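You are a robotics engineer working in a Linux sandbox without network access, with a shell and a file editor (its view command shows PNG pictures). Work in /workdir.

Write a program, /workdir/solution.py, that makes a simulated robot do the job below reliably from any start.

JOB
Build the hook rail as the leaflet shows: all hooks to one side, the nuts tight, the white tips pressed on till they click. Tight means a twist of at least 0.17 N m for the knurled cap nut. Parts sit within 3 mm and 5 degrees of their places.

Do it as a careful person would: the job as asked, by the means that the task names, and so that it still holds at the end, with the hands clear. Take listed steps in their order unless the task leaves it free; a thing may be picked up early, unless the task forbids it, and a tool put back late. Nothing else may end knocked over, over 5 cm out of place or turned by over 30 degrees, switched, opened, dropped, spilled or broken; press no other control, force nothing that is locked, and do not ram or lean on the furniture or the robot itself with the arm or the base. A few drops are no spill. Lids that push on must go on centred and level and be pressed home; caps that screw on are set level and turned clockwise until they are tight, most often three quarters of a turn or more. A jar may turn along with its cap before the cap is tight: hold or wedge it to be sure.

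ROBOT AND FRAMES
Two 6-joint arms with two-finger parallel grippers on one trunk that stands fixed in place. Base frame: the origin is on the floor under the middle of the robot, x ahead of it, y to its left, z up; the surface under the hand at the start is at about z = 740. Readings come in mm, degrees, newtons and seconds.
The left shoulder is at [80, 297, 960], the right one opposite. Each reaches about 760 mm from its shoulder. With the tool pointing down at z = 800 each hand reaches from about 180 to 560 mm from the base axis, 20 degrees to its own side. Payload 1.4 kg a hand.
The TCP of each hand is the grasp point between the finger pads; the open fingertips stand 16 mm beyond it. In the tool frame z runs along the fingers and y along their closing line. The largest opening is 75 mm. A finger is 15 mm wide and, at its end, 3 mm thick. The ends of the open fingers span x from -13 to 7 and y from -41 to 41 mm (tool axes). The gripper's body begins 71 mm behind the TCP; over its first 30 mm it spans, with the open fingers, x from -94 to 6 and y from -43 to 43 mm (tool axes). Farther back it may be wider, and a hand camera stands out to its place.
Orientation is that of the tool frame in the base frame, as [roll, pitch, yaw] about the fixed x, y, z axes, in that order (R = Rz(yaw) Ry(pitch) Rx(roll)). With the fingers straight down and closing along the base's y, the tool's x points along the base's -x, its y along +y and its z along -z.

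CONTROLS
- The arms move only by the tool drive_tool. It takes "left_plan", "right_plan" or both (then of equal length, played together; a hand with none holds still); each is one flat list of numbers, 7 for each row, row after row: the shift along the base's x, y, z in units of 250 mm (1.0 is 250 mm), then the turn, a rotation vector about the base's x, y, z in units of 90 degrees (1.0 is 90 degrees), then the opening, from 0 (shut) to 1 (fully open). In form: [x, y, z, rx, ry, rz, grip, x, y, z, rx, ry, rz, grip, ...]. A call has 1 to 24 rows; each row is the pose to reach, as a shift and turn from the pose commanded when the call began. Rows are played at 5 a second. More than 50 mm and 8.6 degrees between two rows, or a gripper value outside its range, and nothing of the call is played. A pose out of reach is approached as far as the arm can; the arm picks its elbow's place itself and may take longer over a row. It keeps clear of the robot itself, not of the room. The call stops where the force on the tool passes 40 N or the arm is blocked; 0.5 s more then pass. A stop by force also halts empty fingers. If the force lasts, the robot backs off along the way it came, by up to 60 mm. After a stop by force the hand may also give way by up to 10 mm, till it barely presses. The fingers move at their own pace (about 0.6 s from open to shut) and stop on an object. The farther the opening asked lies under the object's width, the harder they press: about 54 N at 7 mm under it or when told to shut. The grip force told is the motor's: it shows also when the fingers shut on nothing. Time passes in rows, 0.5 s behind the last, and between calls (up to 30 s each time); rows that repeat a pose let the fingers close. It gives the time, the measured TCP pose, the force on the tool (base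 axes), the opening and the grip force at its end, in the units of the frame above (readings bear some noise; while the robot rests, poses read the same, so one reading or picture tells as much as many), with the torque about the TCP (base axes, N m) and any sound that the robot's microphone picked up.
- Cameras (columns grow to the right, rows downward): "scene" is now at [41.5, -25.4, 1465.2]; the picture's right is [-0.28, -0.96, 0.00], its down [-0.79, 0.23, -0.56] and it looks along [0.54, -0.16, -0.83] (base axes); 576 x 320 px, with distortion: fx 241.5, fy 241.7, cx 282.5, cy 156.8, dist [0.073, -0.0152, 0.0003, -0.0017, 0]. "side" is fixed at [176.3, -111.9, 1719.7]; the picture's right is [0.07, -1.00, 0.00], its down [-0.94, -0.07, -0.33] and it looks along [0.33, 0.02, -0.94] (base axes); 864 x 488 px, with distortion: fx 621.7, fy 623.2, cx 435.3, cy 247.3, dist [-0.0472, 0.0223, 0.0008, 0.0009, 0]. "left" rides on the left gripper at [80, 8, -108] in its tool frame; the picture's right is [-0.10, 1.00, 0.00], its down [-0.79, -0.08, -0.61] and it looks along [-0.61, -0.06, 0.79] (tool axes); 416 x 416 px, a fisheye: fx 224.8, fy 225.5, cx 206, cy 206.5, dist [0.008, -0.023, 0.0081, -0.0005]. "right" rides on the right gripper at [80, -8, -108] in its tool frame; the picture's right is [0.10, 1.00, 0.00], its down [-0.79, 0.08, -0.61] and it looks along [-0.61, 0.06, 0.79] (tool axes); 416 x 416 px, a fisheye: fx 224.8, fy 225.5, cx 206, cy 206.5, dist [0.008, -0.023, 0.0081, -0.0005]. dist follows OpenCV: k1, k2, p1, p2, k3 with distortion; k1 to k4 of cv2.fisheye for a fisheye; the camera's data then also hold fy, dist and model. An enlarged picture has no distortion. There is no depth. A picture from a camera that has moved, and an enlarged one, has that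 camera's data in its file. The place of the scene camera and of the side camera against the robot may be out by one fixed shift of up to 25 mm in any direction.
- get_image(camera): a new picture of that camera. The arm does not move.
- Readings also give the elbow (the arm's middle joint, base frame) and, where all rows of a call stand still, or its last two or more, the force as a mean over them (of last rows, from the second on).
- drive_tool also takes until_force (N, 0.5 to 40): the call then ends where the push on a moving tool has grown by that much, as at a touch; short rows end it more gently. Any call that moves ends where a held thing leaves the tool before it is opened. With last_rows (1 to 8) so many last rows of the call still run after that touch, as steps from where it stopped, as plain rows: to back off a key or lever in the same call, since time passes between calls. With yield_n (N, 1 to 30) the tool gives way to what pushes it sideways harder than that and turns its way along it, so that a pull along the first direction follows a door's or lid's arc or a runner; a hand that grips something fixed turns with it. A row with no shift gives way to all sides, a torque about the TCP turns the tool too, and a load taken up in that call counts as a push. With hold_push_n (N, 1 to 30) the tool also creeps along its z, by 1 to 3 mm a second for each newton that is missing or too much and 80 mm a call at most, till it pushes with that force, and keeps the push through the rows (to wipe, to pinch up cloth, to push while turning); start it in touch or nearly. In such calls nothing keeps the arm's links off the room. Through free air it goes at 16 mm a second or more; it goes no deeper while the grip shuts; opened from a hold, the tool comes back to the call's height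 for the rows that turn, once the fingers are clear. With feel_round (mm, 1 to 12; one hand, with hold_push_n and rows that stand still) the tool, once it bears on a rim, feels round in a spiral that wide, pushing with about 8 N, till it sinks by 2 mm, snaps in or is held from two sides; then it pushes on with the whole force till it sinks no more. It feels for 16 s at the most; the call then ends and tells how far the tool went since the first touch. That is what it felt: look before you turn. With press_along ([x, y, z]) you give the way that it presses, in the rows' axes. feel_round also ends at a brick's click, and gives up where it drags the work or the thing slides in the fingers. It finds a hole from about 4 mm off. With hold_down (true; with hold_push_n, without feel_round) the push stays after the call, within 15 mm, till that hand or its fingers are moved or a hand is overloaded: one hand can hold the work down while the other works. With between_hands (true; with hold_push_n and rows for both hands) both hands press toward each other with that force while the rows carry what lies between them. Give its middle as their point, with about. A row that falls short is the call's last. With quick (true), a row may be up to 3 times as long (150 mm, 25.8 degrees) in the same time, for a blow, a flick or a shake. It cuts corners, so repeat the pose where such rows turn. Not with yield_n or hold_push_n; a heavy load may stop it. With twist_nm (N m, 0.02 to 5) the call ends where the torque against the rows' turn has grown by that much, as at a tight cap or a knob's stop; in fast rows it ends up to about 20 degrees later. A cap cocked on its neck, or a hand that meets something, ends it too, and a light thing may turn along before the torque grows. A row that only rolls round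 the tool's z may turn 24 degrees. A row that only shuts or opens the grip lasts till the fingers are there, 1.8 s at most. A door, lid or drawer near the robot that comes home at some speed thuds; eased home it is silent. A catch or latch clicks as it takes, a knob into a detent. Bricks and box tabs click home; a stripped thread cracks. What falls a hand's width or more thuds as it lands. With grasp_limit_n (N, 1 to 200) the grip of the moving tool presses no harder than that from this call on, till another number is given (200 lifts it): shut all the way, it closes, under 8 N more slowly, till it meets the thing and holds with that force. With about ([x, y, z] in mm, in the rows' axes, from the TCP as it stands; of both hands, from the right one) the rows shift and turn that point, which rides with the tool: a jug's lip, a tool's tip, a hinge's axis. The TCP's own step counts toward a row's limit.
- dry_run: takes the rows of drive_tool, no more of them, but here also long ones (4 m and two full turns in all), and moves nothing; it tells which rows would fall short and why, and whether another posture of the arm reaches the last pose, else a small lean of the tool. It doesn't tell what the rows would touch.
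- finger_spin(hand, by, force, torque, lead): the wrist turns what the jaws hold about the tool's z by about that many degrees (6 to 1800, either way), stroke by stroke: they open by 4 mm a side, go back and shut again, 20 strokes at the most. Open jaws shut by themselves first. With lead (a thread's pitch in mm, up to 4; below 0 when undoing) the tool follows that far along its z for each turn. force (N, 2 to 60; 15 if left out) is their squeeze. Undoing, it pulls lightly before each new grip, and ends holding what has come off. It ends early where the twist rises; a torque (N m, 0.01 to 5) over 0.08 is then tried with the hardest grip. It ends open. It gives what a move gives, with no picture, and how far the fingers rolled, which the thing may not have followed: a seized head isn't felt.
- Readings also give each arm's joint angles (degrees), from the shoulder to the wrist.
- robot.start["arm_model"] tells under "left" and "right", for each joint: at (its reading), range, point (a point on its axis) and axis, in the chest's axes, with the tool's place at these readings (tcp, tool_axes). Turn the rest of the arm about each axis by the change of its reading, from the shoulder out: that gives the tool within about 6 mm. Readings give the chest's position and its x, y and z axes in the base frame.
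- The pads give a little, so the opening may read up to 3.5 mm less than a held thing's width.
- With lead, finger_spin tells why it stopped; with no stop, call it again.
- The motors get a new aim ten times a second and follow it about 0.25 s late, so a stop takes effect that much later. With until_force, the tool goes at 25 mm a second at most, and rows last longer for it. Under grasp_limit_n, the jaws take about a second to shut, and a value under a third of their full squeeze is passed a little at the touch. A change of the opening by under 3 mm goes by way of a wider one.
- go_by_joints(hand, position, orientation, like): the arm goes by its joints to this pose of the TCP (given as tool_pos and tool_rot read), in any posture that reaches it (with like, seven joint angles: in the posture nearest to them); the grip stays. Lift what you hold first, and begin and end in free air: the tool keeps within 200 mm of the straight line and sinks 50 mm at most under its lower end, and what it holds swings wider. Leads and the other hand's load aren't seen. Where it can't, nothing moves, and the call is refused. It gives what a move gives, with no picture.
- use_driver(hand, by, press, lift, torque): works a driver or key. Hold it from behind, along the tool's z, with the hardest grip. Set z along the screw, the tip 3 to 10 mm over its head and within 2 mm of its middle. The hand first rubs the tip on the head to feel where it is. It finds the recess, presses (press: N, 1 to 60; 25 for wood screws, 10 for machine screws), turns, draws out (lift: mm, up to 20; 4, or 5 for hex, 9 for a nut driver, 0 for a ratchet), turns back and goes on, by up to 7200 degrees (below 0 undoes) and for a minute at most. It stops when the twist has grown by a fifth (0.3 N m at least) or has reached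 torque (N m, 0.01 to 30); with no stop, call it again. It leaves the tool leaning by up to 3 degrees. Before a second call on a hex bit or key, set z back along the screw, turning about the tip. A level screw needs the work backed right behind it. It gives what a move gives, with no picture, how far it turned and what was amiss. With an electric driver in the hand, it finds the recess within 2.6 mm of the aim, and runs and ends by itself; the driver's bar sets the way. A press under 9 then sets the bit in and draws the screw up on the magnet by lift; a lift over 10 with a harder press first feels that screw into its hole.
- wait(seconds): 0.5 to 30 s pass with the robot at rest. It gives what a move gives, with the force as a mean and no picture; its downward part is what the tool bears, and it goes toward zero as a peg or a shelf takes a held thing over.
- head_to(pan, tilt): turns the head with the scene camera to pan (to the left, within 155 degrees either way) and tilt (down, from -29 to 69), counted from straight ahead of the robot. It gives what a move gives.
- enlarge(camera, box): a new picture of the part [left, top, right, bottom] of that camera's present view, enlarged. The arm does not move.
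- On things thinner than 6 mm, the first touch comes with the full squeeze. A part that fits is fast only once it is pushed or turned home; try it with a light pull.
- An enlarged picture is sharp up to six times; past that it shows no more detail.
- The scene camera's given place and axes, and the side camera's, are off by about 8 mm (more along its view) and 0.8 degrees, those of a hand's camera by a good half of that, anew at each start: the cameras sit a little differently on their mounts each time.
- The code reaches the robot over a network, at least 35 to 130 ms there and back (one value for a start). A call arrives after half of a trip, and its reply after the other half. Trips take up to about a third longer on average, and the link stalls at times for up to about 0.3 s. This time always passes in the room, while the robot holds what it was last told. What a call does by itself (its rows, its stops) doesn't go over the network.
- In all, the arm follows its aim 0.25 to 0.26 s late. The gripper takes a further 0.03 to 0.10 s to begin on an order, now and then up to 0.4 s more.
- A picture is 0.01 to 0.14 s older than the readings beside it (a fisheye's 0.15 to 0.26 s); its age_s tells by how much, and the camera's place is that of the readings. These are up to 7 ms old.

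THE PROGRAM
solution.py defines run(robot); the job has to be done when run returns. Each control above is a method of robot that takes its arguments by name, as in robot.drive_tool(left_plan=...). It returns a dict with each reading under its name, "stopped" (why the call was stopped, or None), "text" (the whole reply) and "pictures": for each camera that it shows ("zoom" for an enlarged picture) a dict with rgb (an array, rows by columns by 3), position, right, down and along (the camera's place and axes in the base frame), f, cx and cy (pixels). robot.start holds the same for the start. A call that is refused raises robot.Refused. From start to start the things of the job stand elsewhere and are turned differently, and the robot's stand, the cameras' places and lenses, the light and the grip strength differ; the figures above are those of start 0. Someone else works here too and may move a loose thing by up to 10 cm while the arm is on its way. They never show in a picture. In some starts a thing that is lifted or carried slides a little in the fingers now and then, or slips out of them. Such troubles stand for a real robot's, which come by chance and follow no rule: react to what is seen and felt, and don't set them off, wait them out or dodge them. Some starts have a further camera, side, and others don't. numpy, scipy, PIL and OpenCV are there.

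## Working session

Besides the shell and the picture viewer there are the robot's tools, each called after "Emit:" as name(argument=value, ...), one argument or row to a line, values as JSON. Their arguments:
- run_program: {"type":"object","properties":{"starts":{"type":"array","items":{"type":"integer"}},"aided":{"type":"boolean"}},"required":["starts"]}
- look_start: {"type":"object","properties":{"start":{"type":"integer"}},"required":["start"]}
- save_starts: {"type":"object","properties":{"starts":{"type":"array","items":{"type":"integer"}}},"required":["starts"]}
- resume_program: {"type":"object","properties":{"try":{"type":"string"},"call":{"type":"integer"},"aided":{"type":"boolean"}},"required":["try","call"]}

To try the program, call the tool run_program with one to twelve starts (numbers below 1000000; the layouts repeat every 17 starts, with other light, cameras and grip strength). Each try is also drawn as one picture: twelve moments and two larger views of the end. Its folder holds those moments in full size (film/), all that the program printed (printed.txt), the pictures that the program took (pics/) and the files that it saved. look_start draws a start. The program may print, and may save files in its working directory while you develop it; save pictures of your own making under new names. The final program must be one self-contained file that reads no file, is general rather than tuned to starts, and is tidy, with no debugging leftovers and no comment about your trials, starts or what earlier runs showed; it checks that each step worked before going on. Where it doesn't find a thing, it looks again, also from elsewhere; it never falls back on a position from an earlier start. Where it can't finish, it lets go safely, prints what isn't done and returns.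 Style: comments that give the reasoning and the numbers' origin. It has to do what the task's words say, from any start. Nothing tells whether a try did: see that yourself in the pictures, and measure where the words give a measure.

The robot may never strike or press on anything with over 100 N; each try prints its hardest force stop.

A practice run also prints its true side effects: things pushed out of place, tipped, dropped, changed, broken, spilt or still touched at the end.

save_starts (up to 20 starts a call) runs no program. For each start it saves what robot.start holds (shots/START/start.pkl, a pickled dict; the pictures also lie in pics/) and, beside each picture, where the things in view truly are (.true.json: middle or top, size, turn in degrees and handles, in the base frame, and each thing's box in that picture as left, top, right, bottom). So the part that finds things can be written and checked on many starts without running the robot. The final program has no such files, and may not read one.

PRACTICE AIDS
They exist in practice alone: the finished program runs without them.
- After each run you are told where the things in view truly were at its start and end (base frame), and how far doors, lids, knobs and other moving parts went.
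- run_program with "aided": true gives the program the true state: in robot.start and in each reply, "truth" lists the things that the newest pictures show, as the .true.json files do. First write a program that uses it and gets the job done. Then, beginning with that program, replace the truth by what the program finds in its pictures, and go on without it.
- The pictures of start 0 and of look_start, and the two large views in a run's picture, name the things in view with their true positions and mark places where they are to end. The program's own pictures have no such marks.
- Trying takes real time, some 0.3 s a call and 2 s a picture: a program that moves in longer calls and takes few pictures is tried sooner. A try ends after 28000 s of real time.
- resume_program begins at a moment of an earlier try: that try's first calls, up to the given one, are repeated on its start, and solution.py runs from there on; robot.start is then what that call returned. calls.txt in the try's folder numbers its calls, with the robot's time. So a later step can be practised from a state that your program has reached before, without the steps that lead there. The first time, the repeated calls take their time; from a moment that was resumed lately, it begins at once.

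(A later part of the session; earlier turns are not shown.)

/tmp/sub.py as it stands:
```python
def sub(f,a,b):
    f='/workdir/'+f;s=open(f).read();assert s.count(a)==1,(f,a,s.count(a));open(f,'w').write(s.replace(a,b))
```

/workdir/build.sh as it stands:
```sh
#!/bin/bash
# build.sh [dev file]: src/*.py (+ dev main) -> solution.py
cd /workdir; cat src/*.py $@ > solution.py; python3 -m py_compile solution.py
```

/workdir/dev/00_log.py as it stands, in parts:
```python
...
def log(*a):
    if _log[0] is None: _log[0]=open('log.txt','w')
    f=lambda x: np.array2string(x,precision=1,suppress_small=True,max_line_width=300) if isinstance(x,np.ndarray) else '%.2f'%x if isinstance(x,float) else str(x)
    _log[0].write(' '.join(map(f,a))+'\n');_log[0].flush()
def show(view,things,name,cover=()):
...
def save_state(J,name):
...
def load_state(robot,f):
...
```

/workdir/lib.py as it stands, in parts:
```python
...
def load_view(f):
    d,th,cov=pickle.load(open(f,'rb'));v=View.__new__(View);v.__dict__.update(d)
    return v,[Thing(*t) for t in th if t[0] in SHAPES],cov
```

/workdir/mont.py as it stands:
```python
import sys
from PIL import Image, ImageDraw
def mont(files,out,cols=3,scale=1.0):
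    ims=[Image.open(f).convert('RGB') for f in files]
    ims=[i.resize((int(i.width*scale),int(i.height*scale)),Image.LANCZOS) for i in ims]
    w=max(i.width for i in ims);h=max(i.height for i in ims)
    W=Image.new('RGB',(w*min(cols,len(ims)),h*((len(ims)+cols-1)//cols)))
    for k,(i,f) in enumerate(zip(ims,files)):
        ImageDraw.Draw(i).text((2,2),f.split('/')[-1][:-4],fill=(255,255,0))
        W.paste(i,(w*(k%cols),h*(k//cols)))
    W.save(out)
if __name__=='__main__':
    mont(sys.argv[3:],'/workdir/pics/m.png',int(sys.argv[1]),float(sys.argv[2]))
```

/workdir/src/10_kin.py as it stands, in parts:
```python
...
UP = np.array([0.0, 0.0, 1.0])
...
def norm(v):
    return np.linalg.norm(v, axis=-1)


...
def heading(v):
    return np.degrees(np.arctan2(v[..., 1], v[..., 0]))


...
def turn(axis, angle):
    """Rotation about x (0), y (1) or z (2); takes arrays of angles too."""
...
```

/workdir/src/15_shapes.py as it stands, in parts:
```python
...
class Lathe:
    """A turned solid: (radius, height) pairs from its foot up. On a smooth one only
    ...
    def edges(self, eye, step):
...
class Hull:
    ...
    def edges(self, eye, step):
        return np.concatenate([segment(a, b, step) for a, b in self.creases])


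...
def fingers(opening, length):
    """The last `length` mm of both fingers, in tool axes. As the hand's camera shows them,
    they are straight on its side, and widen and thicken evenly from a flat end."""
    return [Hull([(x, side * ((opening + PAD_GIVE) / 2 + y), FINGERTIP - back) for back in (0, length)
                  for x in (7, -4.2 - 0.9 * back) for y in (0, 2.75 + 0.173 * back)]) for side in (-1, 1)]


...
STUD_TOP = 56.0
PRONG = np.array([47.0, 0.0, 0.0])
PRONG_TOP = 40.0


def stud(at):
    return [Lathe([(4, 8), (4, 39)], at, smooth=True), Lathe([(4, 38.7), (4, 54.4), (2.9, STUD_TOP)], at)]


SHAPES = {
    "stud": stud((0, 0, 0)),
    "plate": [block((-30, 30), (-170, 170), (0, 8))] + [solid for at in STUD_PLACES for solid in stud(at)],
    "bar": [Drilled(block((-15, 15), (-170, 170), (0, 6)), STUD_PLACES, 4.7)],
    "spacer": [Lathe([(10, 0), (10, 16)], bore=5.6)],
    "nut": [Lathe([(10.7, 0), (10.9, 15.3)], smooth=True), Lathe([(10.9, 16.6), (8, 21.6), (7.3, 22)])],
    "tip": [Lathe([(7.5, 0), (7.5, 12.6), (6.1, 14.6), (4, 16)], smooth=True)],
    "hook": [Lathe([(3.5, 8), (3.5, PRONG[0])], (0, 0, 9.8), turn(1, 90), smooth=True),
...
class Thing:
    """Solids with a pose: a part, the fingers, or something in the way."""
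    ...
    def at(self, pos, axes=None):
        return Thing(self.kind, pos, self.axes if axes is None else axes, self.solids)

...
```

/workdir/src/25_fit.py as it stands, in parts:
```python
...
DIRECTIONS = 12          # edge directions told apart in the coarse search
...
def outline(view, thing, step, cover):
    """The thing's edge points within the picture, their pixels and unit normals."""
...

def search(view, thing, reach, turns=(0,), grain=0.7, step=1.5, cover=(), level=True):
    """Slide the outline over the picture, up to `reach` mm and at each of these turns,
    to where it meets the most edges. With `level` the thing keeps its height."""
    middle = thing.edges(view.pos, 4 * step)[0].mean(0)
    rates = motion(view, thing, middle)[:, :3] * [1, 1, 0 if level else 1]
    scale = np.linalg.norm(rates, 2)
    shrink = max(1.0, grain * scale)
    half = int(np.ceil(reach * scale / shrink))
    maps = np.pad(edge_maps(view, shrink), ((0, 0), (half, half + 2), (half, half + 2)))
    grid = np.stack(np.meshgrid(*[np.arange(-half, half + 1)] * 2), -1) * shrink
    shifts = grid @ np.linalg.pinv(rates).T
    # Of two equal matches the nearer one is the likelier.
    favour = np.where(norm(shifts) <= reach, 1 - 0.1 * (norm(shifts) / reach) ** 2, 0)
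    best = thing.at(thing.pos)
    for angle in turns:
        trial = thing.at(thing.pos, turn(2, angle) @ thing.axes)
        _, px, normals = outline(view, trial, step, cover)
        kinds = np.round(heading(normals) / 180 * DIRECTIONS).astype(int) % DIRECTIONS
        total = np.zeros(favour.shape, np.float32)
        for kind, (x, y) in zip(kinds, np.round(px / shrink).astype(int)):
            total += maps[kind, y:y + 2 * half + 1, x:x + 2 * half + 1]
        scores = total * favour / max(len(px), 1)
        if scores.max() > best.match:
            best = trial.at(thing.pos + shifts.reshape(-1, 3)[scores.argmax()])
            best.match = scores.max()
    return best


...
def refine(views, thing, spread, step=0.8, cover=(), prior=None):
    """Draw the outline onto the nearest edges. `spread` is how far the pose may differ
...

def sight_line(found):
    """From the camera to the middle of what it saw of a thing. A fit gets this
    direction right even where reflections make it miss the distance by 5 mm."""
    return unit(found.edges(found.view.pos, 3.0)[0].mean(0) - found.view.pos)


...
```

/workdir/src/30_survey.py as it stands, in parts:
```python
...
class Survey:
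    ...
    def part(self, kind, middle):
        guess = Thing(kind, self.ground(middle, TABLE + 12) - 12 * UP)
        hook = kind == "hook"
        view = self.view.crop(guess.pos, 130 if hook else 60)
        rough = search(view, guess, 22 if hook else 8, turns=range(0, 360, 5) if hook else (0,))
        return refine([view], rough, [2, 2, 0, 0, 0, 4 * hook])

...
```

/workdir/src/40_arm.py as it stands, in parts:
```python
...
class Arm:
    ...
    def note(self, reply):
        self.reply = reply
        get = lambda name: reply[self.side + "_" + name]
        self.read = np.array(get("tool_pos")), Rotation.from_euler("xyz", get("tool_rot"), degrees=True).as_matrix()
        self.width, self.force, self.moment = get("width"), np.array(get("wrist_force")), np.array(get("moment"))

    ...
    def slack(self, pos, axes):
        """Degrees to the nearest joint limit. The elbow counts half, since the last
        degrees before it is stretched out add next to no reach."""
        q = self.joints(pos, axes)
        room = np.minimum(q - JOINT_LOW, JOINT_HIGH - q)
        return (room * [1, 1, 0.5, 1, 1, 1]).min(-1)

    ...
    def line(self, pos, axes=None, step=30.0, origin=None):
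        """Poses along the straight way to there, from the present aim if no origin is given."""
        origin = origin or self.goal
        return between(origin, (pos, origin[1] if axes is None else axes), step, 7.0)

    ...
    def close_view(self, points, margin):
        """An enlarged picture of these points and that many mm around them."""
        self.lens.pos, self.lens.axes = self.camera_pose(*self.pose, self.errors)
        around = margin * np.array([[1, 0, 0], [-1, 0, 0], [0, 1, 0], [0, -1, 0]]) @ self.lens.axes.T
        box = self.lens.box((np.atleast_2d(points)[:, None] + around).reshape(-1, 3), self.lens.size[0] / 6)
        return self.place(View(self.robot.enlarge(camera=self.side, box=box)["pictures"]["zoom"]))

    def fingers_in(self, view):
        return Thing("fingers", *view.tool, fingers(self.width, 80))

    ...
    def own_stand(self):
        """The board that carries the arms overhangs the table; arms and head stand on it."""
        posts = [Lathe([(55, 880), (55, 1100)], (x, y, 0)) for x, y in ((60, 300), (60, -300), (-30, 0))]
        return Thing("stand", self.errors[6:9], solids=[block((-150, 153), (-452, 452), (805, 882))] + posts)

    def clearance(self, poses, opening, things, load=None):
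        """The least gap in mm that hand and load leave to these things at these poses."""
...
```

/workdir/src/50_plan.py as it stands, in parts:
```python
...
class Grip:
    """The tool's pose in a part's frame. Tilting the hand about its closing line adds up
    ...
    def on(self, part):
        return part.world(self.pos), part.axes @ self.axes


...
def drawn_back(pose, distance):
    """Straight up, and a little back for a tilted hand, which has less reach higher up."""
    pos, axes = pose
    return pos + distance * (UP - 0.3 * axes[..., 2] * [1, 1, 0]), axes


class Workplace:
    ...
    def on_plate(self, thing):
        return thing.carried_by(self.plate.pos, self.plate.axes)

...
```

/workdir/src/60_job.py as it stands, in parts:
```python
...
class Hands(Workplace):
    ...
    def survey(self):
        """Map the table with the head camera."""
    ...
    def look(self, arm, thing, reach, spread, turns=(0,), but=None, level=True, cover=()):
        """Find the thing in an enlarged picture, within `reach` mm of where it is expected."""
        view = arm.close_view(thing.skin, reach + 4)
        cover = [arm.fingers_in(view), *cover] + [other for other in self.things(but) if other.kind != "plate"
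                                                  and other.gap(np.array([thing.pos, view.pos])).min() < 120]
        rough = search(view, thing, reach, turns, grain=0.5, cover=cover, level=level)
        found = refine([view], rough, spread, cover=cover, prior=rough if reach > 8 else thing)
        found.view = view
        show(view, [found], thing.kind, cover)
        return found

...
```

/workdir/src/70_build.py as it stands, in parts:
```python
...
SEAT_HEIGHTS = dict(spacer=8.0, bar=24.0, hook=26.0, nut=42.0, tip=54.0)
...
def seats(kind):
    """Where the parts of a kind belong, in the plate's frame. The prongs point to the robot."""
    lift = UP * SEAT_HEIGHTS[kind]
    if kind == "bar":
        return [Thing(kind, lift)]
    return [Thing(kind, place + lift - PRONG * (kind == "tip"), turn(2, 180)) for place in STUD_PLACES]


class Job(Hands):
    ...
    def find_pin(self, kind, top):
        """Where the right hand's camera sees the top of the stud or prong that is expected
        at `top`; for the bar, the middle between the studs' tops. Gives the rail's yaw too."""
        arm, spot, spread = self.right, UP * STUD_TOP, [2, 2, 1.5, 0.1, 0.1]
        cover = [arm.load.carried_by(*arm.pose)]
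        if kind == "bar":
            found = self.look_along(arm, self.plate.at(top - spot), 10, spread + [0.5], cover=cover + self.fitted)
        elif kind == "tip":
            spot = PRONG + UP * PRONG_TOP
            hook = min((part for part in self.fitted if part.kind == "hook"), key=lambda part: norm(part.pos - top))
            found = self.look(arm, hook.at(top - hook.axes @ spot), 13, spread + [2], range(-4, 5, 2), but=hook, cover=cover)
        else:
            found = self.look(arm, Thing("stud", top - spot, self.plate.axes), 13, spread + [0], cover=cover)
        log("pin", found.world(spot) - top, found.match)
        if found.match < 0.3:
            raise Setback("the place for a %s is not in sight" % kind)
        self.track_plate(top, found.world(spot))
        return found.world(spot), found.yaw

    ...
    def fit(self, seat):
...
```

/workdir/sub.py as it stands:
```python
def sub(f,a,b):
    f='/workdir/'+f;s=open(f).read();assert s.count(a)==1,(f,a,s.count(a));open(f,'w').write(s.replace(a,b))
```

```bash
cd /workdir; grep -v "settle\|^look\|^shut" runs/019_start1/log.txt | cut -c1-200
```

```text
follow [-2.   0.4  3. ] -0.28 0.54
survey 525.80 nut 583 69, nut 363 219, nut 232 -191, nut 223 -74, tip 310 -262, tip 277 -116, tip 202 -531, tip 172 -34, [ 389.2 -203.2  737. ]
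== fetch nut 0 0.00 0.00 [ 232.2 -191.4  740. ] 30.65 525.80
held 20.70 [-0.2  0.3 -0.4] [-0.   0.5  0. ] 0.59
held 20.70 [ 0.1  0.  -0.2] [ 0.1 -0.1  0. ] 0.56
pin [ 2.  -0.2  1.4] 0.93
touch 0.63 [-1.   0.9  3. ]
peck 0 0 depth 6.13 [-0.6  0.1] [1.5 1.2 1.3]
spanner 0 204.00
stroke 204 20.40 [ 3.   3.4 -0.6] 0.05 -2.01 None
stroke 408 20.70 [ 3.   4.  -0.1] 0.03 -1.94 None
stroke 612 20.40 [-0.4  1.8 -0.2] -0.01 -2.79 None
stroke 816 20.70 [ 3.   2.1 -0.1] 0.05 -3.14 None
stroke 1020 20.40 [1.2 0.6 1.5] 0.06 -1.07 None
stroke 1223 20.70 [3.  3.4 0.8] 0.06 -2.42 None
stroke 1427 20.40 [3.2 3.2 0.3] 0.02 -1.44 None
stroke 1631 20.70 [ 3.2  3.7 -0.1] 0.02 -1.91 None
stroke 1835 20.70 [1.6 2.2 0.2] 0.04 -2.84 None
stroke 2039 20.70 [3.8 3.5 0.3] 0.06 -2.09 None
stroke 2177 20.40 [-2.2  0.1  0.3] -0.09 -1.72  17 (right hand): the torque grew by the amoun
stroke 2180 20.70 [0.  0.1 0.3] -0.04 0.29  4 (right hand): the torque grew by the amount
== fetch nut 0 0.00 0.00 [223.1 -73.6 740. ] 20.21 666.00
held 20.40 [ 0.2  0.3 -1.2] [ 0.1 -1.3 -0. ] 0.58
held 20.40 [ 0.5 -0.  -1. ] [-0.2 -1.1 -0.1] 0.63
pin [0.9 0.6 1.1] 0.93
touch -0.74 [ 0.4 -0.2  2. ]
peck 0 0 depth 7.05 [-0.8  0.1] [-3.1 -0.5 -0.5]
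spanner 0 204.00
stroke 204 20.70 [ 4.   3.  -2.3] 0.03 -0.81 None
stroke 408 20.70 [ 3.8  2.5 -0.3] 0.06 -1.44 None
stroke 611 20.70 [ 3.3  3.  -0.2] 0.02 -0.53 None
stroke 815 20.40 [ 3.4  2.1 -0.4] 0.02 -1.05 None
stroke 1019 20.70 [ 2.6  3.7 -0.1] 0.05 -1.38 None
stroke 1222 20.40 [ 4.1  3.6 -0.7] 0.03 -0.73 None
stroke 1426 21.10 [2.4 1.  0.9] 0.02 -1.69 None
stroke 1630 20.40 [2.7 3.5 0.3] 0.02 -0.99 None
stroke 1833 20.70 [2.2 1.9 0.2] 0.05 -1.17 None
stroke 2037 20.40 [3.8 1.1 0.5] 0.05 -1.08 None
stroke 2241 20.40 [ 0.3  1.5 -0.1] 0.05 -1.45 None
stroke 2285 20.70 [1.4 1.5 1.5] -0.07 -0.92  6 (right hand): the torque grew by the amount
stroke 2292 20.10 [1.  0.3 1.9] -0.02 0.27  7 (right hand): the torque grew by the amount
== fetch nut 30 0.00 0.00 [362.9 218.8 740. ] 10.08 805.20
held 21.10 [-1.   0.4  0.7] [ 0.1 -0.1 -0.1] 0.58
held 21.10 [-0.7 -0.1  0.8] [ 0.3  0.1 -0.1] 0.66
pin [1.7 1.5 0.2] 0.79
touch 0.05 [-1.4 -0.6  0. ]
peck 0 0 depth 6.80 [0.7 0.1] [-1.3  0.2  0.4]
spanner 0 204.00
stroke 204 20.70 [2.2 1.2 0. ] 0.03 -1.41 None
stroke 407 20.70 [ 2.5  2.2 -0.8] 0.05 -1.60 None
stroke 611 20.10 [3.7 1.6 0.3] 0.05 -2.12 None
stroke 814 20.70 [ 0.7  1.9 -0.2] 0.02 -1.68 None
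stroke 1018 20.10 [3.7 1.2 0. ] 0.04 -2.50 None
stroke 1222 20.70 [ 0.3 -0.2 -0.6] 0.02 -2.18 None
stroke 1425 20.40 [4.6 1.1 0.3] 0.07 -2.38 None
stroke 1629 20.70 [ 4.3  0.4 -0.4] 0.01 -1.53 None
stroke 1833 20.40 [ 3.7 -0.3  1.3] 0.05 -1.02 None
stroke 2037 20.40 [3.5 0.6 0.5] 0.05 -1.58 None
stroke 2160 20.70 [-2.4  0.7  0.4] -0.05 -2.19  15 (right hand): the torque grew by the amoun
stroke 2162 20.40 [-0.1  0.2  0.3] -0.02 0.75  5 (right hand): the torque grew by the amount
== relay right nut nut 40 0.00 [583.   69.1 740. ] [ 500. -140.  740.] 935.80
held 20.70 [-0.7  0.3  0. ] [-0.6  0.7  0.6] 0.49
held 20.70 [-1.6 -0.   1.9] [ 0.1 -0.3 -0.2] 0.70
set down True [ 0.7  1.  -2.9]
== fetch nut 0 0.00 0.00 [ 500.7 -139.   740. ] -9.69 962.10
held 20.40 [-0.2  0.3  1.4] [-0.4 -0.7 -0. ] 0.55
held 20.40 [-0.5  0.   0.7] [ 1.1 -1.9 -0.1] 0.64
pin [ 0.2 -6.2 -0.7] 0.47
touch 0.60 [-1.1  0.4 -1. ]
peck 0 0 depth -2.33 [0.1 0.5] [-1.   0.5  0. ]
peck 1.50 0 depth -2.37 [1.2 0.5] [-0.8 -0.1  2. ]
peck -1.50 0 depth -2.61 [-1.   0.1] [-2.2 -0.6  1.1]
peck 0 1.50 depth -2.37 [0.2 1.4] [-1.1  0.6  1.5]
peck 0 -1.50 depth -2.10 [ 0.  -0.9] [-1.9 -0.6  0.6]
peck 3 0 depth -2.34 [ 2.6 -0.2] [-1.7 -1.1  0.5]
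peck -3 0 depth -2.53 [-2.9  0.8] [-0.5  0.7  0.4]
peck 1.70 1.70 depth -2.45 [2.3 1.9] [-0.5 -0.7  0.5]
peck -1.70 -1.70 depth -2.29 [-1.3 -0.9] [-0.3 -0.6  1.7]
peck 1.70 -1.70 depth -2.35 [ 2.1 -1.9] [ 0.6 -0.8  1.6]
peck -1.70 1.70 depth -2.21 [-1.4  2. ] [ 0.5 -0.2  2.5]
Traceback (most recent call last):
  File "solution.py", line 1647, in run
    for seat in seats(kind): J.fit(seat)
                             ~~~~~^^^^^^
  File "solution.py", line 1551, in fit
    self.slip_on(kind, meeting)
    ~~~~~~~~~~~~^^^^^^^^^^^^^^^
  File "solution.py", line 1452, in slip_on
    raise Setback("a %s would not go on" % kind)
<run_path>.Setback: a nut would not go on
```

```bash
cd /workdir && ls runs/019_start1/v*stud.jpg; python3 mont.py 4 0.8 runs/019_start1/v*stud.jpg
```

```text
runs/019_start1/v005_stud.jpg
runs/019_start1/v010_stud.jpg
runs/019_start1/v015_stud.jpg
runs/019_start1/v024_stud.jpg
```

View /workdir/pics/m.png

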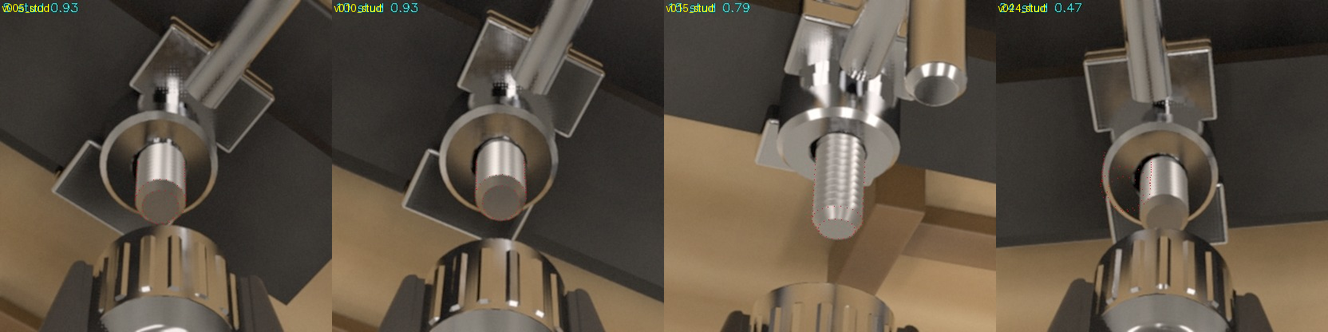

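```bash
cd /workdir && python3 - <<'E'
from sub import sub
sub('src/25_fit.py','''def search(view, thing, reach, turns=(0,), grain=0.7, step=1.5, cover=(), level=True):
    """Slide the outline over the picture, up to `reach` mm and at each of these turns,
    to where it meets the most edges. With `level` the thing keeps its height."""
''','''def candidates(view, thing, reach, turns=(0,), grain=0.7, step=1.5, cover=(), level=True):
    """Slide the outline over the picture, up to `reach` mm and at each of these turns, and
    give the three places where it meets the most edges. With `level` the thing keeps its height."""
''')
sub('src/25_fit.py','''    best = thing.at(thing.pos)
    for angle in turns:
        trial = thing.at(thing.pos, turn(2, angle) @ thing.axes)
        _, px, normals = outline(view, trial, step, cover)
        kinds = np.round(heading(normals) / 180 * DIRECTIONS).astype(int) % DIRECTIONS
        total = np.zeros(favour.shape, np.float32)
        for kind, (x, y) in zip(kinds, np.round(px / shrink).astype(int)):
            total += maps[kind, y:y + 2 * half + 1, x:x + 2 * half + 1]
        scores = total * favour / max(len(px), 1)
        if scores.max() > best.match:
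            best = trial.at(thing.pos + shifts.reshape(-1, 3)[scores.argmax()])
            best.match = scores.max()
    return best
''','''    scores = np.zeros((len(turns),) + favour.shape, np.float32)
    for angle, total in zip(turns, scores):
        _, px, normals = outline(view, thing.at(thing.pos, turn(2, angle) @ thing.axes), step, cover)
        kinds = np.round(heading(normals) / 180 * DIRECTIONS).astype(int) % DIRECTIONS
        for kind, (x, y) in zip(kinds, np.round(px / shrink).astype(int)):
            total += maps[kind, y:y + 2 * half + 1, x:x + 2 * half + 1]
        total *= favour / max(len(px), 1)
    found = []
    while not found or len(found) < 3 and scores.max() > 0.75 * found[0].match:
        best = np.unravel_index(scores.argmax(), scores.shape)
        shift = shifts[best[1:]] * (scores[best] > 0)
        found.append(thing.at(thing.pos + shift, turn(2, turns[best[0]]) @ thing.axes))
        found[-1].match = scores[best]
        scores[:, norm(shifts - shift) < 3 * grain] = 0
    return found


def search(*arguments, **options):
    return candidates(*arguments, **options)[0]
''')
sub('src/60_job.py','''        rough = search(view, thing, reach, turns, grain=0.5, cover=cover, level=level)
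        found = refine([view], rough, spread, cover=cover, prior=rough if reach > 8 else thing)
''','''        fits = [refine([view], rough, spread, cover=cover, prior=rough if reach > 8 else thing)
                for rough in candidates(view, thing, reach, turns, grain=0.5, cover=cover, level=level)]
        found = max(fits, key=lambda fit: fit.match)
''')
E
cat > t3.py <<'E'
from lib import *
import time
for f in sorted(glob.glob('runs/019_start1/v*stud.pkl')):
    v,th,cov=load_view(f);cover=[Thing(k,p,a) if k in SHAPES else Thing(k,p,a,fingers(20.5,80)) for k,p,a,_ in cov if k in SHAPES or k=='fingers']
    t=th[0]
    if '024' in f:
        d=np.array([-.2,6.2,.7]);t=t.at(t.pos+d)
        # covers were saved before the shift
    t0=time.time()
    C=candidates(v,t,13,grain=.5,cover=cover)
    F=[refine([v],c,[2,2,1.5,.1,.1,0],cover=cover) for c in C]
    print(f[-12:],[((c.pos-t.pos).round(1),round(float(c.match),2),round(x.match,2),round(x.soft,2)) for c,x in zip(C,F)],time.time()-t0)
    hook=min((c for c in cover if c.kind=='hook'),key=lambda h:norm(h.pos-t.pos));oth=[c for c in cover if c is not hook]
    both=Thing('both',hook.pos,hook.axes,hook.solids+stud((0,0,-26)))
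    C=candidates(v,both,13,(-2,0,2),grain=.5,cover=oth);F=[refine([v],c,[2,2,1.5,.1,.1,2],cover=oth) for c in C]
    print('   ',[((x.pos-26*UP-t.pos).round(1),round(float(c.match),2),round(x.match,2),round(x.soft,2)) for c,x in zip(C,F)],time.time()-t0)
E
python3 t3.py
```

```text
005_stud.pkl [(array([0., 0., 0.]), 0.68, np.float64(0.94), np.float64(0.68)), (array([-0.9, -8. ,  0. ]), 0.6, np.float64(0.47), np.float64(0.26)), (array([-1.6, -0.6,  0. ]), 0.54, np.float64(0.55), np.float64(0.39))] 0.2814621925354004
    [(array([ 1.2,  0.7, -2.5]), 0.68, np.float64(0.56), np.float64(0.35)), (array([ 1.9,  1.2, -1.8]), 0.53, np.float64(0.41), np.float64(0.22)), (array([-0.1, -0.1, -0.2]), 0.52, np.float64(0.47), np.float64(0.27))] 2.3167216777801514
010_stud.pkl [(array([0., 0., 0.]), 0.8, np.float64(0.94), np.float64(0.66)), (array([-1.9, -0.9,  0. ]), 0.62, np.float64(0.57), np.float64(0.38))] 0.2332909107208252
    [(array([ 0.2, -0.1, -0.7]), 0.72, np.float64(0.64), np.float64(0.32)), (array([-0.9, -0.4, -0.5]), 0.55, np.float64(0.4), np.float64(0.23)), (array([ 1.9,  0.7, -2.4]), 0.54, np.float64(0.45), np.float64(0.24))] 3.0323431491851807
015_stud.pkl [(array([ 0.2, -0.5,  0. ]), 0.53, np.float64(0.82), np.float64(0.52)), (array([-4.2, -2.2,  0. ]), 0.45, np.float64(0.43), np.float64(0.27)), (array([-5.5, -1. ,  0. ]), 0.44, np.float64(0.55), np.float64(0.23))] 0.3510465621948242
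    [(array([-0.4, -0.6, -0.1]), 0.54, np.float64(0.59), np.float64(0.29)), (array([-0.6, -0.6,  0. ]), 0.45, np.float64(0.61), np.float64(0.32)), (array([-2.5, -0.4, -0.7]), 0.45, np.float64(0.37), np.float64(0.16))] 3.1372969150543213
024_stud.pkl [(array([-0.5, -7. ,  0. ]), 0.61, np.float64(0.47), np.float64(0.21)), (array([ 1.2, -5.6,  0. ]), 0.61, np.float64(0.57), np.float64(0.29)), (array([3.8, 0.2, 0. ]), 0.59, np.float64(0.62), np.float64(0.43))] 0.29381680488586426
    [(array([ 4.8, -1. , -0.6]), 0.64, np.float64(0.68), np.float64(0.45)), (array([ 3.4, -1.2, -1. ]), 0.54, np.float64(0.48), np.float64(0.3)), (array([ 6.5, -1. , -0.9]), 0.51, np.float64(0.44), np.float64(0.28))] 2.546724796295166
```

```bash
cd /workdir && python3 - <<'E'
from sub import sub
sub('src/15_shapes.py','''SHAPES = {''','''def cap_nut(at):
    return [Lathe([(10.7, 0), (10.9, 15.3)], at, smooth=True), Lathe([(10.9, 16.6), (8, 21.6), (7.3, 22)], at)]


SHAPES = {''')
sub('src/15_shapes.py','''    "nut": [Lathe([(10.7, 0), (10.9, 15.3)], smooth=True), Lathe([(10.9, 16.6), (8, 21.6), (7.3, 22)])],
''','''    "nut": cap_nut((0, 0, 0)),
''')
sub('src/70_build.py','''        elif kind == "tip":
            spot = PRONG + UP * PRONG_TOP
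            hook = min((part for part in self.fitted if part.kind == "hook"), key=lambda part: norm(part.pos - top))
            found = self.look(arm, hook.at(top - hook.axes @ spot), 13, spread + [2], range(-4, 5, 2), but=hook, cover=cover)
        else:
''','''        elif kind in ("nut", "tip"):
            # Among so much chrome a short pin is easily mistaken, so its hook is found first.
            hook = min((part for part in self.fitted if part.kind == "hook"), key=lambda part: norm(part.pos - top))
            spot = UP * (STUD_TOP - SEAT_HEIGHTS["hook"]) if kind == "nut" else PRONG + UP * PRONG_TOP
            pin = Lathe([(4, HUB_TOP), (4, spot[2] - 1.6), (2.9, spot[2])]) if kind == "nut" else hook.solids[1]
            solids = hook.solids + ([pin] if kind == "nut" else cap_nut(UP * HUB_TOP))
            view = arm.close_view(hook.skin if kind == "tip" else [top, top - 30 * UP], 17 if kind == "tip" else 26)
            cover.append(arm.fingers_in(view))
            whole = best_fit(view, Thing("hook", hook.pos, hook.axes, solids), 13, spread + [2], (-2, 0, 2), cover)
            found = best_fit(view, Thing("pin", whole.pos, whole.axes, [pin]), 1.5, [1, 1, 1, 0, 0, 0], cover=cover)
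            log("  hook", whole.pos - hook.pos, whole.match, found.pos - whole.pos)
            show(view, [whole, found], "pin", cover)
        else:
''')
sub('src/15_shapes.py','PRONG_TOP = 40.0\n','PRONG_TOP, HUB_TOP = 40.0, 16.0\n')
sub('src/60_job.py','''        fits = [refine([view], rough, spread, cover=cover, prior=rough if reach > 8 else thing)
                for rough in candidates(view, thing, reach, turns, grain=0.5, cover=cover, level=level)]
        found = max(fits, key=lambda fit: fit.match)
        found.view = view
''','''        found = best_fit(view, thing, reach, spread, turns, cover, level)
''')
sub('src/25_fit.py','''def sight_line(''','''def best_fit(view, thing, reach, spread, turns=(0,), cover=(), level=True):
    """The thing as this picture shows it, within `reach` mm of where it is expected."""
    fits = [refine([view], rough, spread, cover=cover, prior=rough if reach > 8 else thing)
            for rough in candidates(view, thing, reach, turns, grain=0.5, cover=cover, level=level)]
    found = max(fits, key=lambda fit: fit.match)
    found.view = view
    return found


def sight_line(''')
E
cat > dev/e5.py <<'E'

def run(robot):
    J=load_state(robot,'/workdir/runs/015_start1/hook.pkl');a=J.right
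    J.fitted=[t.at(t.pos+2*UP) for t in J.fitted]+[J.on_plate(s) for s in seats('nut')[:3]]
    a.note(robot.r.start if hasattr(robot,'r') else robot.start);a.aim=a.read;a.opening=a.width
    try:
        J.survey()
        J.fit(seats('nut')[3]);save_state(J,'nut')
        for seat in seats('tip'): J.fit(seat)
        J.survey()
    except Exception:
        import traceback;log(traceback.format_exc())
E
./build.sh dev/00_log.py dev/e5.py; grep " 962.1 s" runs/019_start1/calls.txt
```

```text
522 962.1 s drive_tool
```

Emit:
resume_program(
  try="019_start1",
  call=522,
)

```text
start 1: the program crashed; ended at 962 s after 0 calls; force stops 0; side effects: none; picture: runs/020_start1/film.png
truly, at the start (base frame, mm): wall plate middle [407.0, -201.0, 768.0], turned -89.0 degrees; face bar middle [483.0, -127.0, 757.0], turned -89.0 degrees; rail spacer middle [433.0, 20.0, 748.0], turned -17.0 degrees; rail hook middle [242.0, -442.0, 760.0], turned 63.0 degrees; rail spacer middle [548.0, -53.0, 748.0], turned -172.0 degrees; rail hook middle [492.0, -555.0, 760.0], turned -179.0 degrees; rail spacer middle [303.0, 52.0, 748.0], turned -90.0 degrees; rail hook middle [408.0, -443.0, 760.0], turned 168.0 degrees; rail spacer middle [470.0, 80.0, 748.0], turned 111.0 degrees; rail hook middle [239.0, -350.0, 760.0], turned -34.0 degrees; knurled cap nut middle [241.0, -71.0, 751.0], turned 38.0 degrees; hook tip middle [295.0, -113.0, 748.0], turned -74.0 degrees; knurled cap nut middle [600.0, 71.0, 751.0], turned -148.0 degrees; hook tip middle [190.0, -32.0, 748.0], turned -166.0 degrees; knurled cap nut middle [380.0, 220.0, 751.0], turned 11.0 degrees; hook tip middle [221.0, -525.0, 748.0], turned -110.0 degrees
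truly, at the end (base frame, mm): wall plate middle [412.0, -199.0, 768.0], turned -89.0 degrees; face bar middle [412.0, -200.0, 767.0], turned -89.0 degrees; rail hook middle [395.0, -157.0, 786.0], turned -89.0 degrees; rail hook middle [397.0, -327.0, 786.0], turned -88.0 degrees; rail hook middle [396.0, -242.0, 786.0], turned -89.0 degrees; rail hook middle [394.0, -72.0, 786.0], turned -89.0 degrees; knurled cap nut middle [411.0, -156.0, 793.0], turned -136.0 degrees; hook tip middle [295.0, -113.0, 748.0], turned -74.0 degrees; knurled cap nut middle [517.0, -136.0, 751.0], turned -168.0 degrees; hook tip middle [190.0, -32.0, 748.0], turned -166.0 degrees; knurled cap nut middle [412.0, -241.0, 793.0], turned -53.0 degrees; hook tip middle [221.0, -525.0, 748.0], turned -110.0 degrees; knurled cap nut middle [409.0, -71.0, 793.0], turned -79.0 degrees; hook tip middle [328.0, -259.0, 748.0], turned 96.0 degrees; bar rest middle [483.0, -127.0, 747.0], turned -89.0 degrees; hook rail leaflet middle [715.0, -255.0, 873.0], turned -92.0 degrees
Traceback (most recent call last):
  File "solution.py", line 1669, in run
    a.note(robot.r.start if hasattr(robot,'r') else robot.start);a.aim=a.read;a.opening=a.width
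           ^^^^^^^^^^^^^
AttributeError: 'function' object has no attribute 'start'
```

```bash
cd /workdir; grep -v "settle\|^look\|^shut\|^stroke.*None" runs/020_start1/log.txt | cut -c1-200; python3 mont.py 5 0.62 runs/020_start1/v*pin.jpg
```

```text
grep: runs/020_start1/log.txt: No such file or directory
Traceback (most recent call last):
  File "/workdir/mont.py", line 13, in <module>
    mont(sys.argv[3:],'/workdir/pics/m.png',int(sys.argv[1]),float(sys.argv[2]))
    ~~~~^^^^^^^^^^^^^^^^^^^^^^^^^^^^^^^^^^^^^^^^^^^^^^^^^^^^^^^^^^^^^^^^^^^^^^^^
  File "/workdir/mont.py", line 4, in mont
    ims=[Image.open(f).convert('RGB') for f in files]
         ~~~~~~~~~~^^^
FileNotFoundError: [Errno 2] No such file or directory: 'runs/020_start1/v*pin.jpg'
```

View /workdir/pics/m.png

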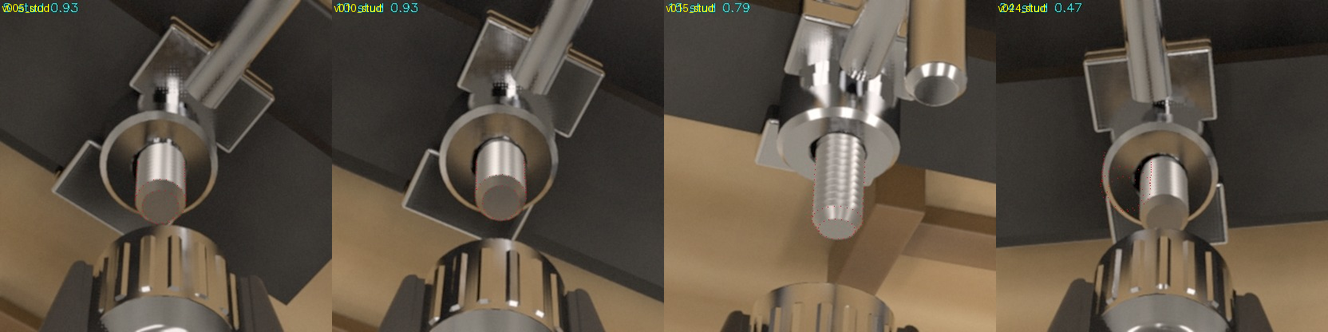

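```bash
cd /workdir && sed -i "s/a.note(robot.r.start if hasattr(robot,'r') else robot.start)/a.note(robot.start)/" dev/e5.py && ./build.sh dev/00_log.py dev/e5.py
```

```text
(no output)
```

Emit:
resume_program(
  try="019_start1",
  call=522,
)

```text
start 1: the program ran to its end; ended at 1239 s after 175 calls; force stops 0; side effects: none; picture: runs/021_start1/film.png
truly, at the start (base frame, mm): wall plate middle [407.0, -201.0, 768.0], turned -89.0 degrees; face bar middle [483.0, -127.0, 757.0], turned -89.0 degrees; rail spacer middle [433.0, 20.0, 748.0], turned -17.0 degrees; rail hook middle [242.0, -442.0, 760.0], turned 63.0 degrees; rail spacer middle [548.0, -53.0, 748.0], turned -172.0 degrees; rail hook middle [492.0, -555.0, 760.0], turned -179.0 degrees; rail spacer middle [303.0, 52.0, 748.0], turned -90.0 degrees; rail hook middle [408.0, -443.0, 760.0], turned 168.0 degrees; rail spacer middle [470.0, 80.0, 748.0], turned 111.0 degrees; rail hook middle [239.0, -350.0, 760.0], turned -34.0 degrees; knurled cap nut middle [241.0, -71.0, 751.0], turned 38.0 degrees; hook tip middle [295.0, -113.0, 748.0], turned -74.0 degrees; knurled cap nut middle [600.0, 71.0, 751.0], turned -148.0 degrees; hook tip middle [190.0, -32.0, 748.0], turned -166.0 degrees; knurled cap nut middle [380.0, 220.0, 751.0], turned 11.0 degrees; hook tip middle [221.0, -525.0, 748.0], turned -110.0 degrees
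truly, at the end (base frame, mm): wall plate middle [414.0, -200.0, 768.0], turned -88.0 degrees; face bar middle [414.0, -201.0, 767.0], turned -88.0 degrees; rail hook middle [396.0, -159.0, 786.0], turned -88.0 degrees; rail hook middle [401.0, -329.0, 786.0], turned -88.0 degrees; rail hook middle [399.0, -244.0, 786.0], turned -88.0 degrees; rail hook middle [394.0, -74.0, 786.0], turned -89.0 degrees; knurled cap nut middle [412.0, -158.0, 793.0], turned -136.0 degrees; hook tip middle [368.0, -245.0, 804.0], turned -98.0 degrees; knurled cap nut middle [417.0, -328.0, 793.0], turned -132.0 degrees; hook tip middle [190.0, -32.0, 748.0], turned -166.0 degrees; knurled cap nut middle [415.0, -243.0, 793.0], turned -52.0 degrees; hook tip middle [366.0, -160.0, 805.0], turned -9.0 degrees; knurled cap nut middle [410.0, -73.0, 793.0], turned -78.0 degrees; hook tip middle [364.0, -74.0, 805.0], turned 116.0 degrees; bar rest middle [483.0, -127.0, 747.0], turned -89.0 degrees; hook rail leaflet middle [715.0, -255.0, 873.0], turned -92.0 degrees
```

```bash
cd /workdir; grep -v "settle\|^look\|^shut\|^stroke.*None" runs/021_start1/log.txt | cut -c1-200; python3 mont.py 5 0.62 runs/021_start1/v*pin.jpg
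```

```text
follow [2.3 2.3 3. ] -0.10 0.53
survey 969.10 nut 501 -139, tip 310 -262, tip 277 -116, tip 202 -531, tip 172 -34, [ 393.5 -201.2  737. ]
== fetch nut 0 0.00 0.00 [ 501.2 -139.5  740. ] -9.17 969.10
held 20.10 [ 0.2 -0.   0.6] [ 0.5 -0.4 -0.1] 0.58
held 20.10 [-0.   0.  -0.3] [ 0.3 -2.6 -0. ] 0.66
  hook [ 2.4 -1.4 -1.2] 0.73 [0.3 0.7 0.8]
pin [ 2.7 -0.7 -0.4] 0.86
touch -2.06 [-0.7  0.3  1.1]
peck 0 0 depth 3.58 [-0.5  0.8] [ 0.  -0.4 -0.7]
peck 1.50 0 depth 6.75 [-0.1  0.2] [-1.3 -0.2  0.1]
spanner 0 204.00
stroke 2168 20.70 [-1.2  1.2 -0.5] -0.09 -2.29  17 (right hand): the torque grew by the amoun
stroke 2172 20.70 [ 1.9 -0.2  1.5] -0.02 0.99  5 (right hand): the torque grew by the amount
STATE nut 1115.00 call 86 {'drive_tool': [70, 201.10000000000005], 'head_to': [1, 0.5], 'get_image': [1, 0.9], 'enlarge': [14, 8.8]}
== fetch tip 0 0.00 0.00 [ 310.3 -261.9  740. ] 41.42 1115.00
held 13.60 [-0.3  0.1  0.2] [ 1.1 -0.1 -0.1] 1.00
held 13.60 [ 0.2  0.  -0.2] [-0.2 -0.1 -0. ] 0.93
  hook [ 3.8 -1.7  0.3] 0.47 [0.4 0.1 0.2]
pin [ 4.2 -1.7  0.5] 0.53
touch -1.48 [0.6 0.4 2.1]
peck 0 0 depth 3.86 [0.4 0.4] [-2.  -1.5  0.2]
press 3.96 1.47 [1.9 1.3 2.7] False
press 4.36 2.58 [-1.  -0.2  2.9] False
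press 4.75 3.69 [-0.5 -0.4  6.2] False
press 5.35 4.61 [0.1 0.8 7.4] False
press 7.16 4.31 [-1.1 -0.2  6.9] False
press 8.43 4.54 [0.  0.4 6.4] True
press 9.23 5.25 [-0.1  0.7  7. ] True
press 10.11 5.88 [1.3 0.7 9.6] True
== fetch tip 0 0.00 0.00 [ 202.4 -530.7  740. ] 20.69 1155.70
held 13.60 [-0.7  0.1 -1. ] [1.9 0.3 0. ] 0.98
held 13.60 [ 0.6  0.  -0.7] [-1.2  1.4 -0.1] 0.89
  hook [ 3.6  0.1 -0. ] 0.49 [-1.5 -0.9 -0.5]
pin [ 2.  -1.3 -0.5] 0.78
touch -1.50 [0.4 0.  1. ]
peck 0 0 depth 4.34 [-0.2  0.3] [-1.2  0.  -1.9]
press 4.44 1.35 [-1.5 -1.6 -1.2] False
press 4.93 2.37 [-1.7 -0.8  3.1] False
press 5.30 3.50 [-2.1 -1.2  6.6] False
press 5.81 4.50 [0.8 0.1 8.2] False
press 7.60 4.22 [0.3 0.5 7.3] False
press 8.09 5.24 [-0.4  0.   6.4] False
press 9.59 5.25 [0.7 0.2 7.4] True
press 10.36 5.99 [ 1.4  0.2 12.2] True
== fetch tip 0 0.00 0.00 [ 276.9 -115.9  740. ] 10.63 1199.70
held 13.60 [-0.5  0.2  0.4] [-0.9 -0.4 -0. ] 1.00
held 13.60 [ 0.2 -0.  -0.2] [ 1.1  0.4 -0. ] 0.94
  hook [1.1 0.9 0.2] 0.55 [0.1 0.  0.1]
pin [ 1.2 -0.6  0.2] 0.79
touch -1.32 [ 0.  -0.8  1. ]
peck 0 0 depth 4.29 [0.1 1.1] [-1.6 -0.7 -4.1]
press 4.79 0.99 [-0.9  0.3  1.1] False
press 5.28 2.00 [-0.4 -0.8  4.1] False
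press 5.58 3.21 [-0.5 -0.8  6.1] False
press 6.16 4.14 [-2.  -0.3  7.9] False
press 7.57 4.24 [-1.1 -0.1  6.5] False
press 9.06 4.26 [-0.6  0.2  7. ] True
press 10.14 4.69 [ 2.   0.1 11.7] True
Traceback (most recent call last):
  File "solution.py", line 1673, in run
    for seat in seats('tip'): J.fit(seat)
                              ~~~~~^^^^^^
  File "solution.py", line 1574, in fit
    place = self.fetch(seat)
  File "solution.py", line 1372, in fetch
    raise Setback("no %s is in sight and in reach" % kind)
<run_path>.Setback: no tip is in sight and in reach
```

View /workdir/pics/m.png

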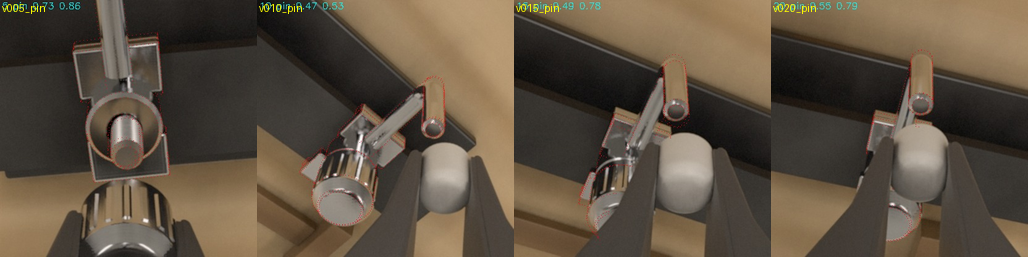

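```bash
cd /workdir
cat > t4.py <<'E'
from lib import *
exec(open('dev/00_log.py').read())
def log(*a): pass
class F: pass
J=load_state(F(),'runs/021_start1/nut.pkl');a=J.right
print(a.errors.round(1),[(p.kind,p.pos.round()) for p in J.loose])
for pos in [J.loose[-1].pos,(175-18,-245,740),(175-18,-100,740),(180-18,-330,740)]:
  part=Thing('tip',pos);J.loose=[part];print(pos)
  for tilt in (0,-10,-20,-30,-35,-40,-45,-50):
    g=Grip('tip',tilt);out=[]
    for yaw in range(-60,61,20):
        p=part.at(part.pos,turn(2,yaw));poses=[drawn_back(g.on(p),d) for d in (0,15,45)]
        out.append('%4.0f/%3.0f'%(min(a.slack(*q) for q in poses),a.clearance(poses,g.opening,[a.own_stand()])))
    print(tilt,*out)
E
python3 t4.py
```

```text
[-0.   0.8 -0.2  2.1 -0.1 -1.1 -3.1 -2.   1.7 -0.5 -1.  -0.2 -0.1  0.5  0.6] [('tip', array([ 310., -262.,  740.])), ('tip', array([ 277., -116.,  740.])), ('tip', array([ 202., -531.,  740.])), ('tip', array([172., -34., 740.]))]
[171.98676352 -34.14727644 740.        ]
0    0/-28   16/-28   18/-28   20/-28   22/-28   23/-28   24/-27
-10    6/-14   16/-14   20/-14   24/-14   27/-14   29/-14   30/-13
-20   10/ -6   16/ -3   22/ -3   27/ -3   32/ -3   27/ -2   25/ -6
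-30    9/  1   17/  3   24/  3   31/  3   22/  4   15/  4   11/  1
-35    9/  5   18/  4   26/  6   27/ 12   16/  9    8/  9    4/  5
-40    9/  5   19/  9   28/ 15   22/ 23   10/ 18    1/ 12   -3/  8
-45   10/  8   20/ 13   29/ 18   17/ 26    4/ 18   -6/ 13  -11/  8
-50   10/  9   21/ 13   29/ 18   12/ 25   -2/ 18  -14/ 13  -20/  9
(157, -245, 740)
0   -2/-35   -1/-28    1/-28    1/-28    2/-41    2/-36    1/-35
-10   -0/-27    2/-16    4/-14    6/-16    7/-19    7/-18    6/-27
-20    3/-21    6/ -4    9/ -3   10/ -3   11/ -3   11/ -4   10/-21
-30    6/-14   10/  1   13/  3   15/  3   16/  3   16/  2   15/-14
-35    8/-10   12/  1   15/  5   17/  4   18/  5   18/  2   17/-10
-40   10/ -7   14/  3   17/  5   19/  9   20/  7   20/  2   19/ -7
-45   12/ -4   16/  4   19/  8   22/ 11   23/  9   23/  3   22/ -4
-50   14/ -2   18/  5   21/  9   24/ 12   22/ 10   22/  5   24/ -2
(157, -100, 740)
0    6/-35    9/-28   11/-28   12/-28   14/-28   15/-28   15/-35
-10    5/-27    9/-16   12/-14   16/-14   18/-14   20/-16   20/-27
-20    4/-21   10/ -4   15/ -3   19/ -3   23/ -3   25/ -4   26/-21
-30    5/-14   11/  1   18/  3   23/  3   28/  3   25/  2   23/-14
-35    5/-10   13/  1   19/  5   25/  4   25/  5   20/  2   18/-10
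-40    6/ -7   14/  3   21/  5   27/  9   20/  7   14/  2   12/ -7
-45    7/ -4   15/  4   23/  8   24/ 11   15/  9    9/  3    6/ -4
-50    8/ -2   17/  5   25/  9   19/ 12   10/ 10    3/  5    1/ -2
(162, -330, 740)
0    0/-30    1/-33    1/-41    1/-31    1/-28   -0/-28   -2/-30
-10    4/-23    5/-25    6/-24    6/-20    5/-14    3/-14    1/-23
-20    8/-16   10/ -3   11/ -3   10/ -3    9/ -3    7/ -3    5/-16
-30   13/ -9   14/  3   15/  3   15/  3   14/  3   11/  3    8/ -9
-35   15/ -5   17/  4   17/  5   17/  5   16/  5   14/  6   10/ -5
-40   17/ -2   19/  5   20/  7   19/ 14   18/ 10   16/  6   13/ -2
-45   19/  1   21/  7   22/ 11   22/ 16   20/ 11   18/  6   15/  1
-50   21/  2   23/  8   23/ 10   24/ 17   22/ 10   20/  7   17/  2
```

```bash
cd /workdir && python3 - <<'E'
import cv2,numpy as np
im=cv2.imread('runs/021_start1/v000_map.jpg');print(im.shape)
for x in (140,160,180,200):
    r=int((820-x)/.7);cv2.line(im,(0,r),(60,r),(0,0,255),1);cv2.putText(im,str(x),(62,r+4),0,.4,(0,0,255))
cv2.imwrite('pics/m.png',cv2.resize(im,None,fx=.8,fy=.8,interpolation=cv2.INTER_AREA))
E
```

```text
(1001, 1586, 3)
```

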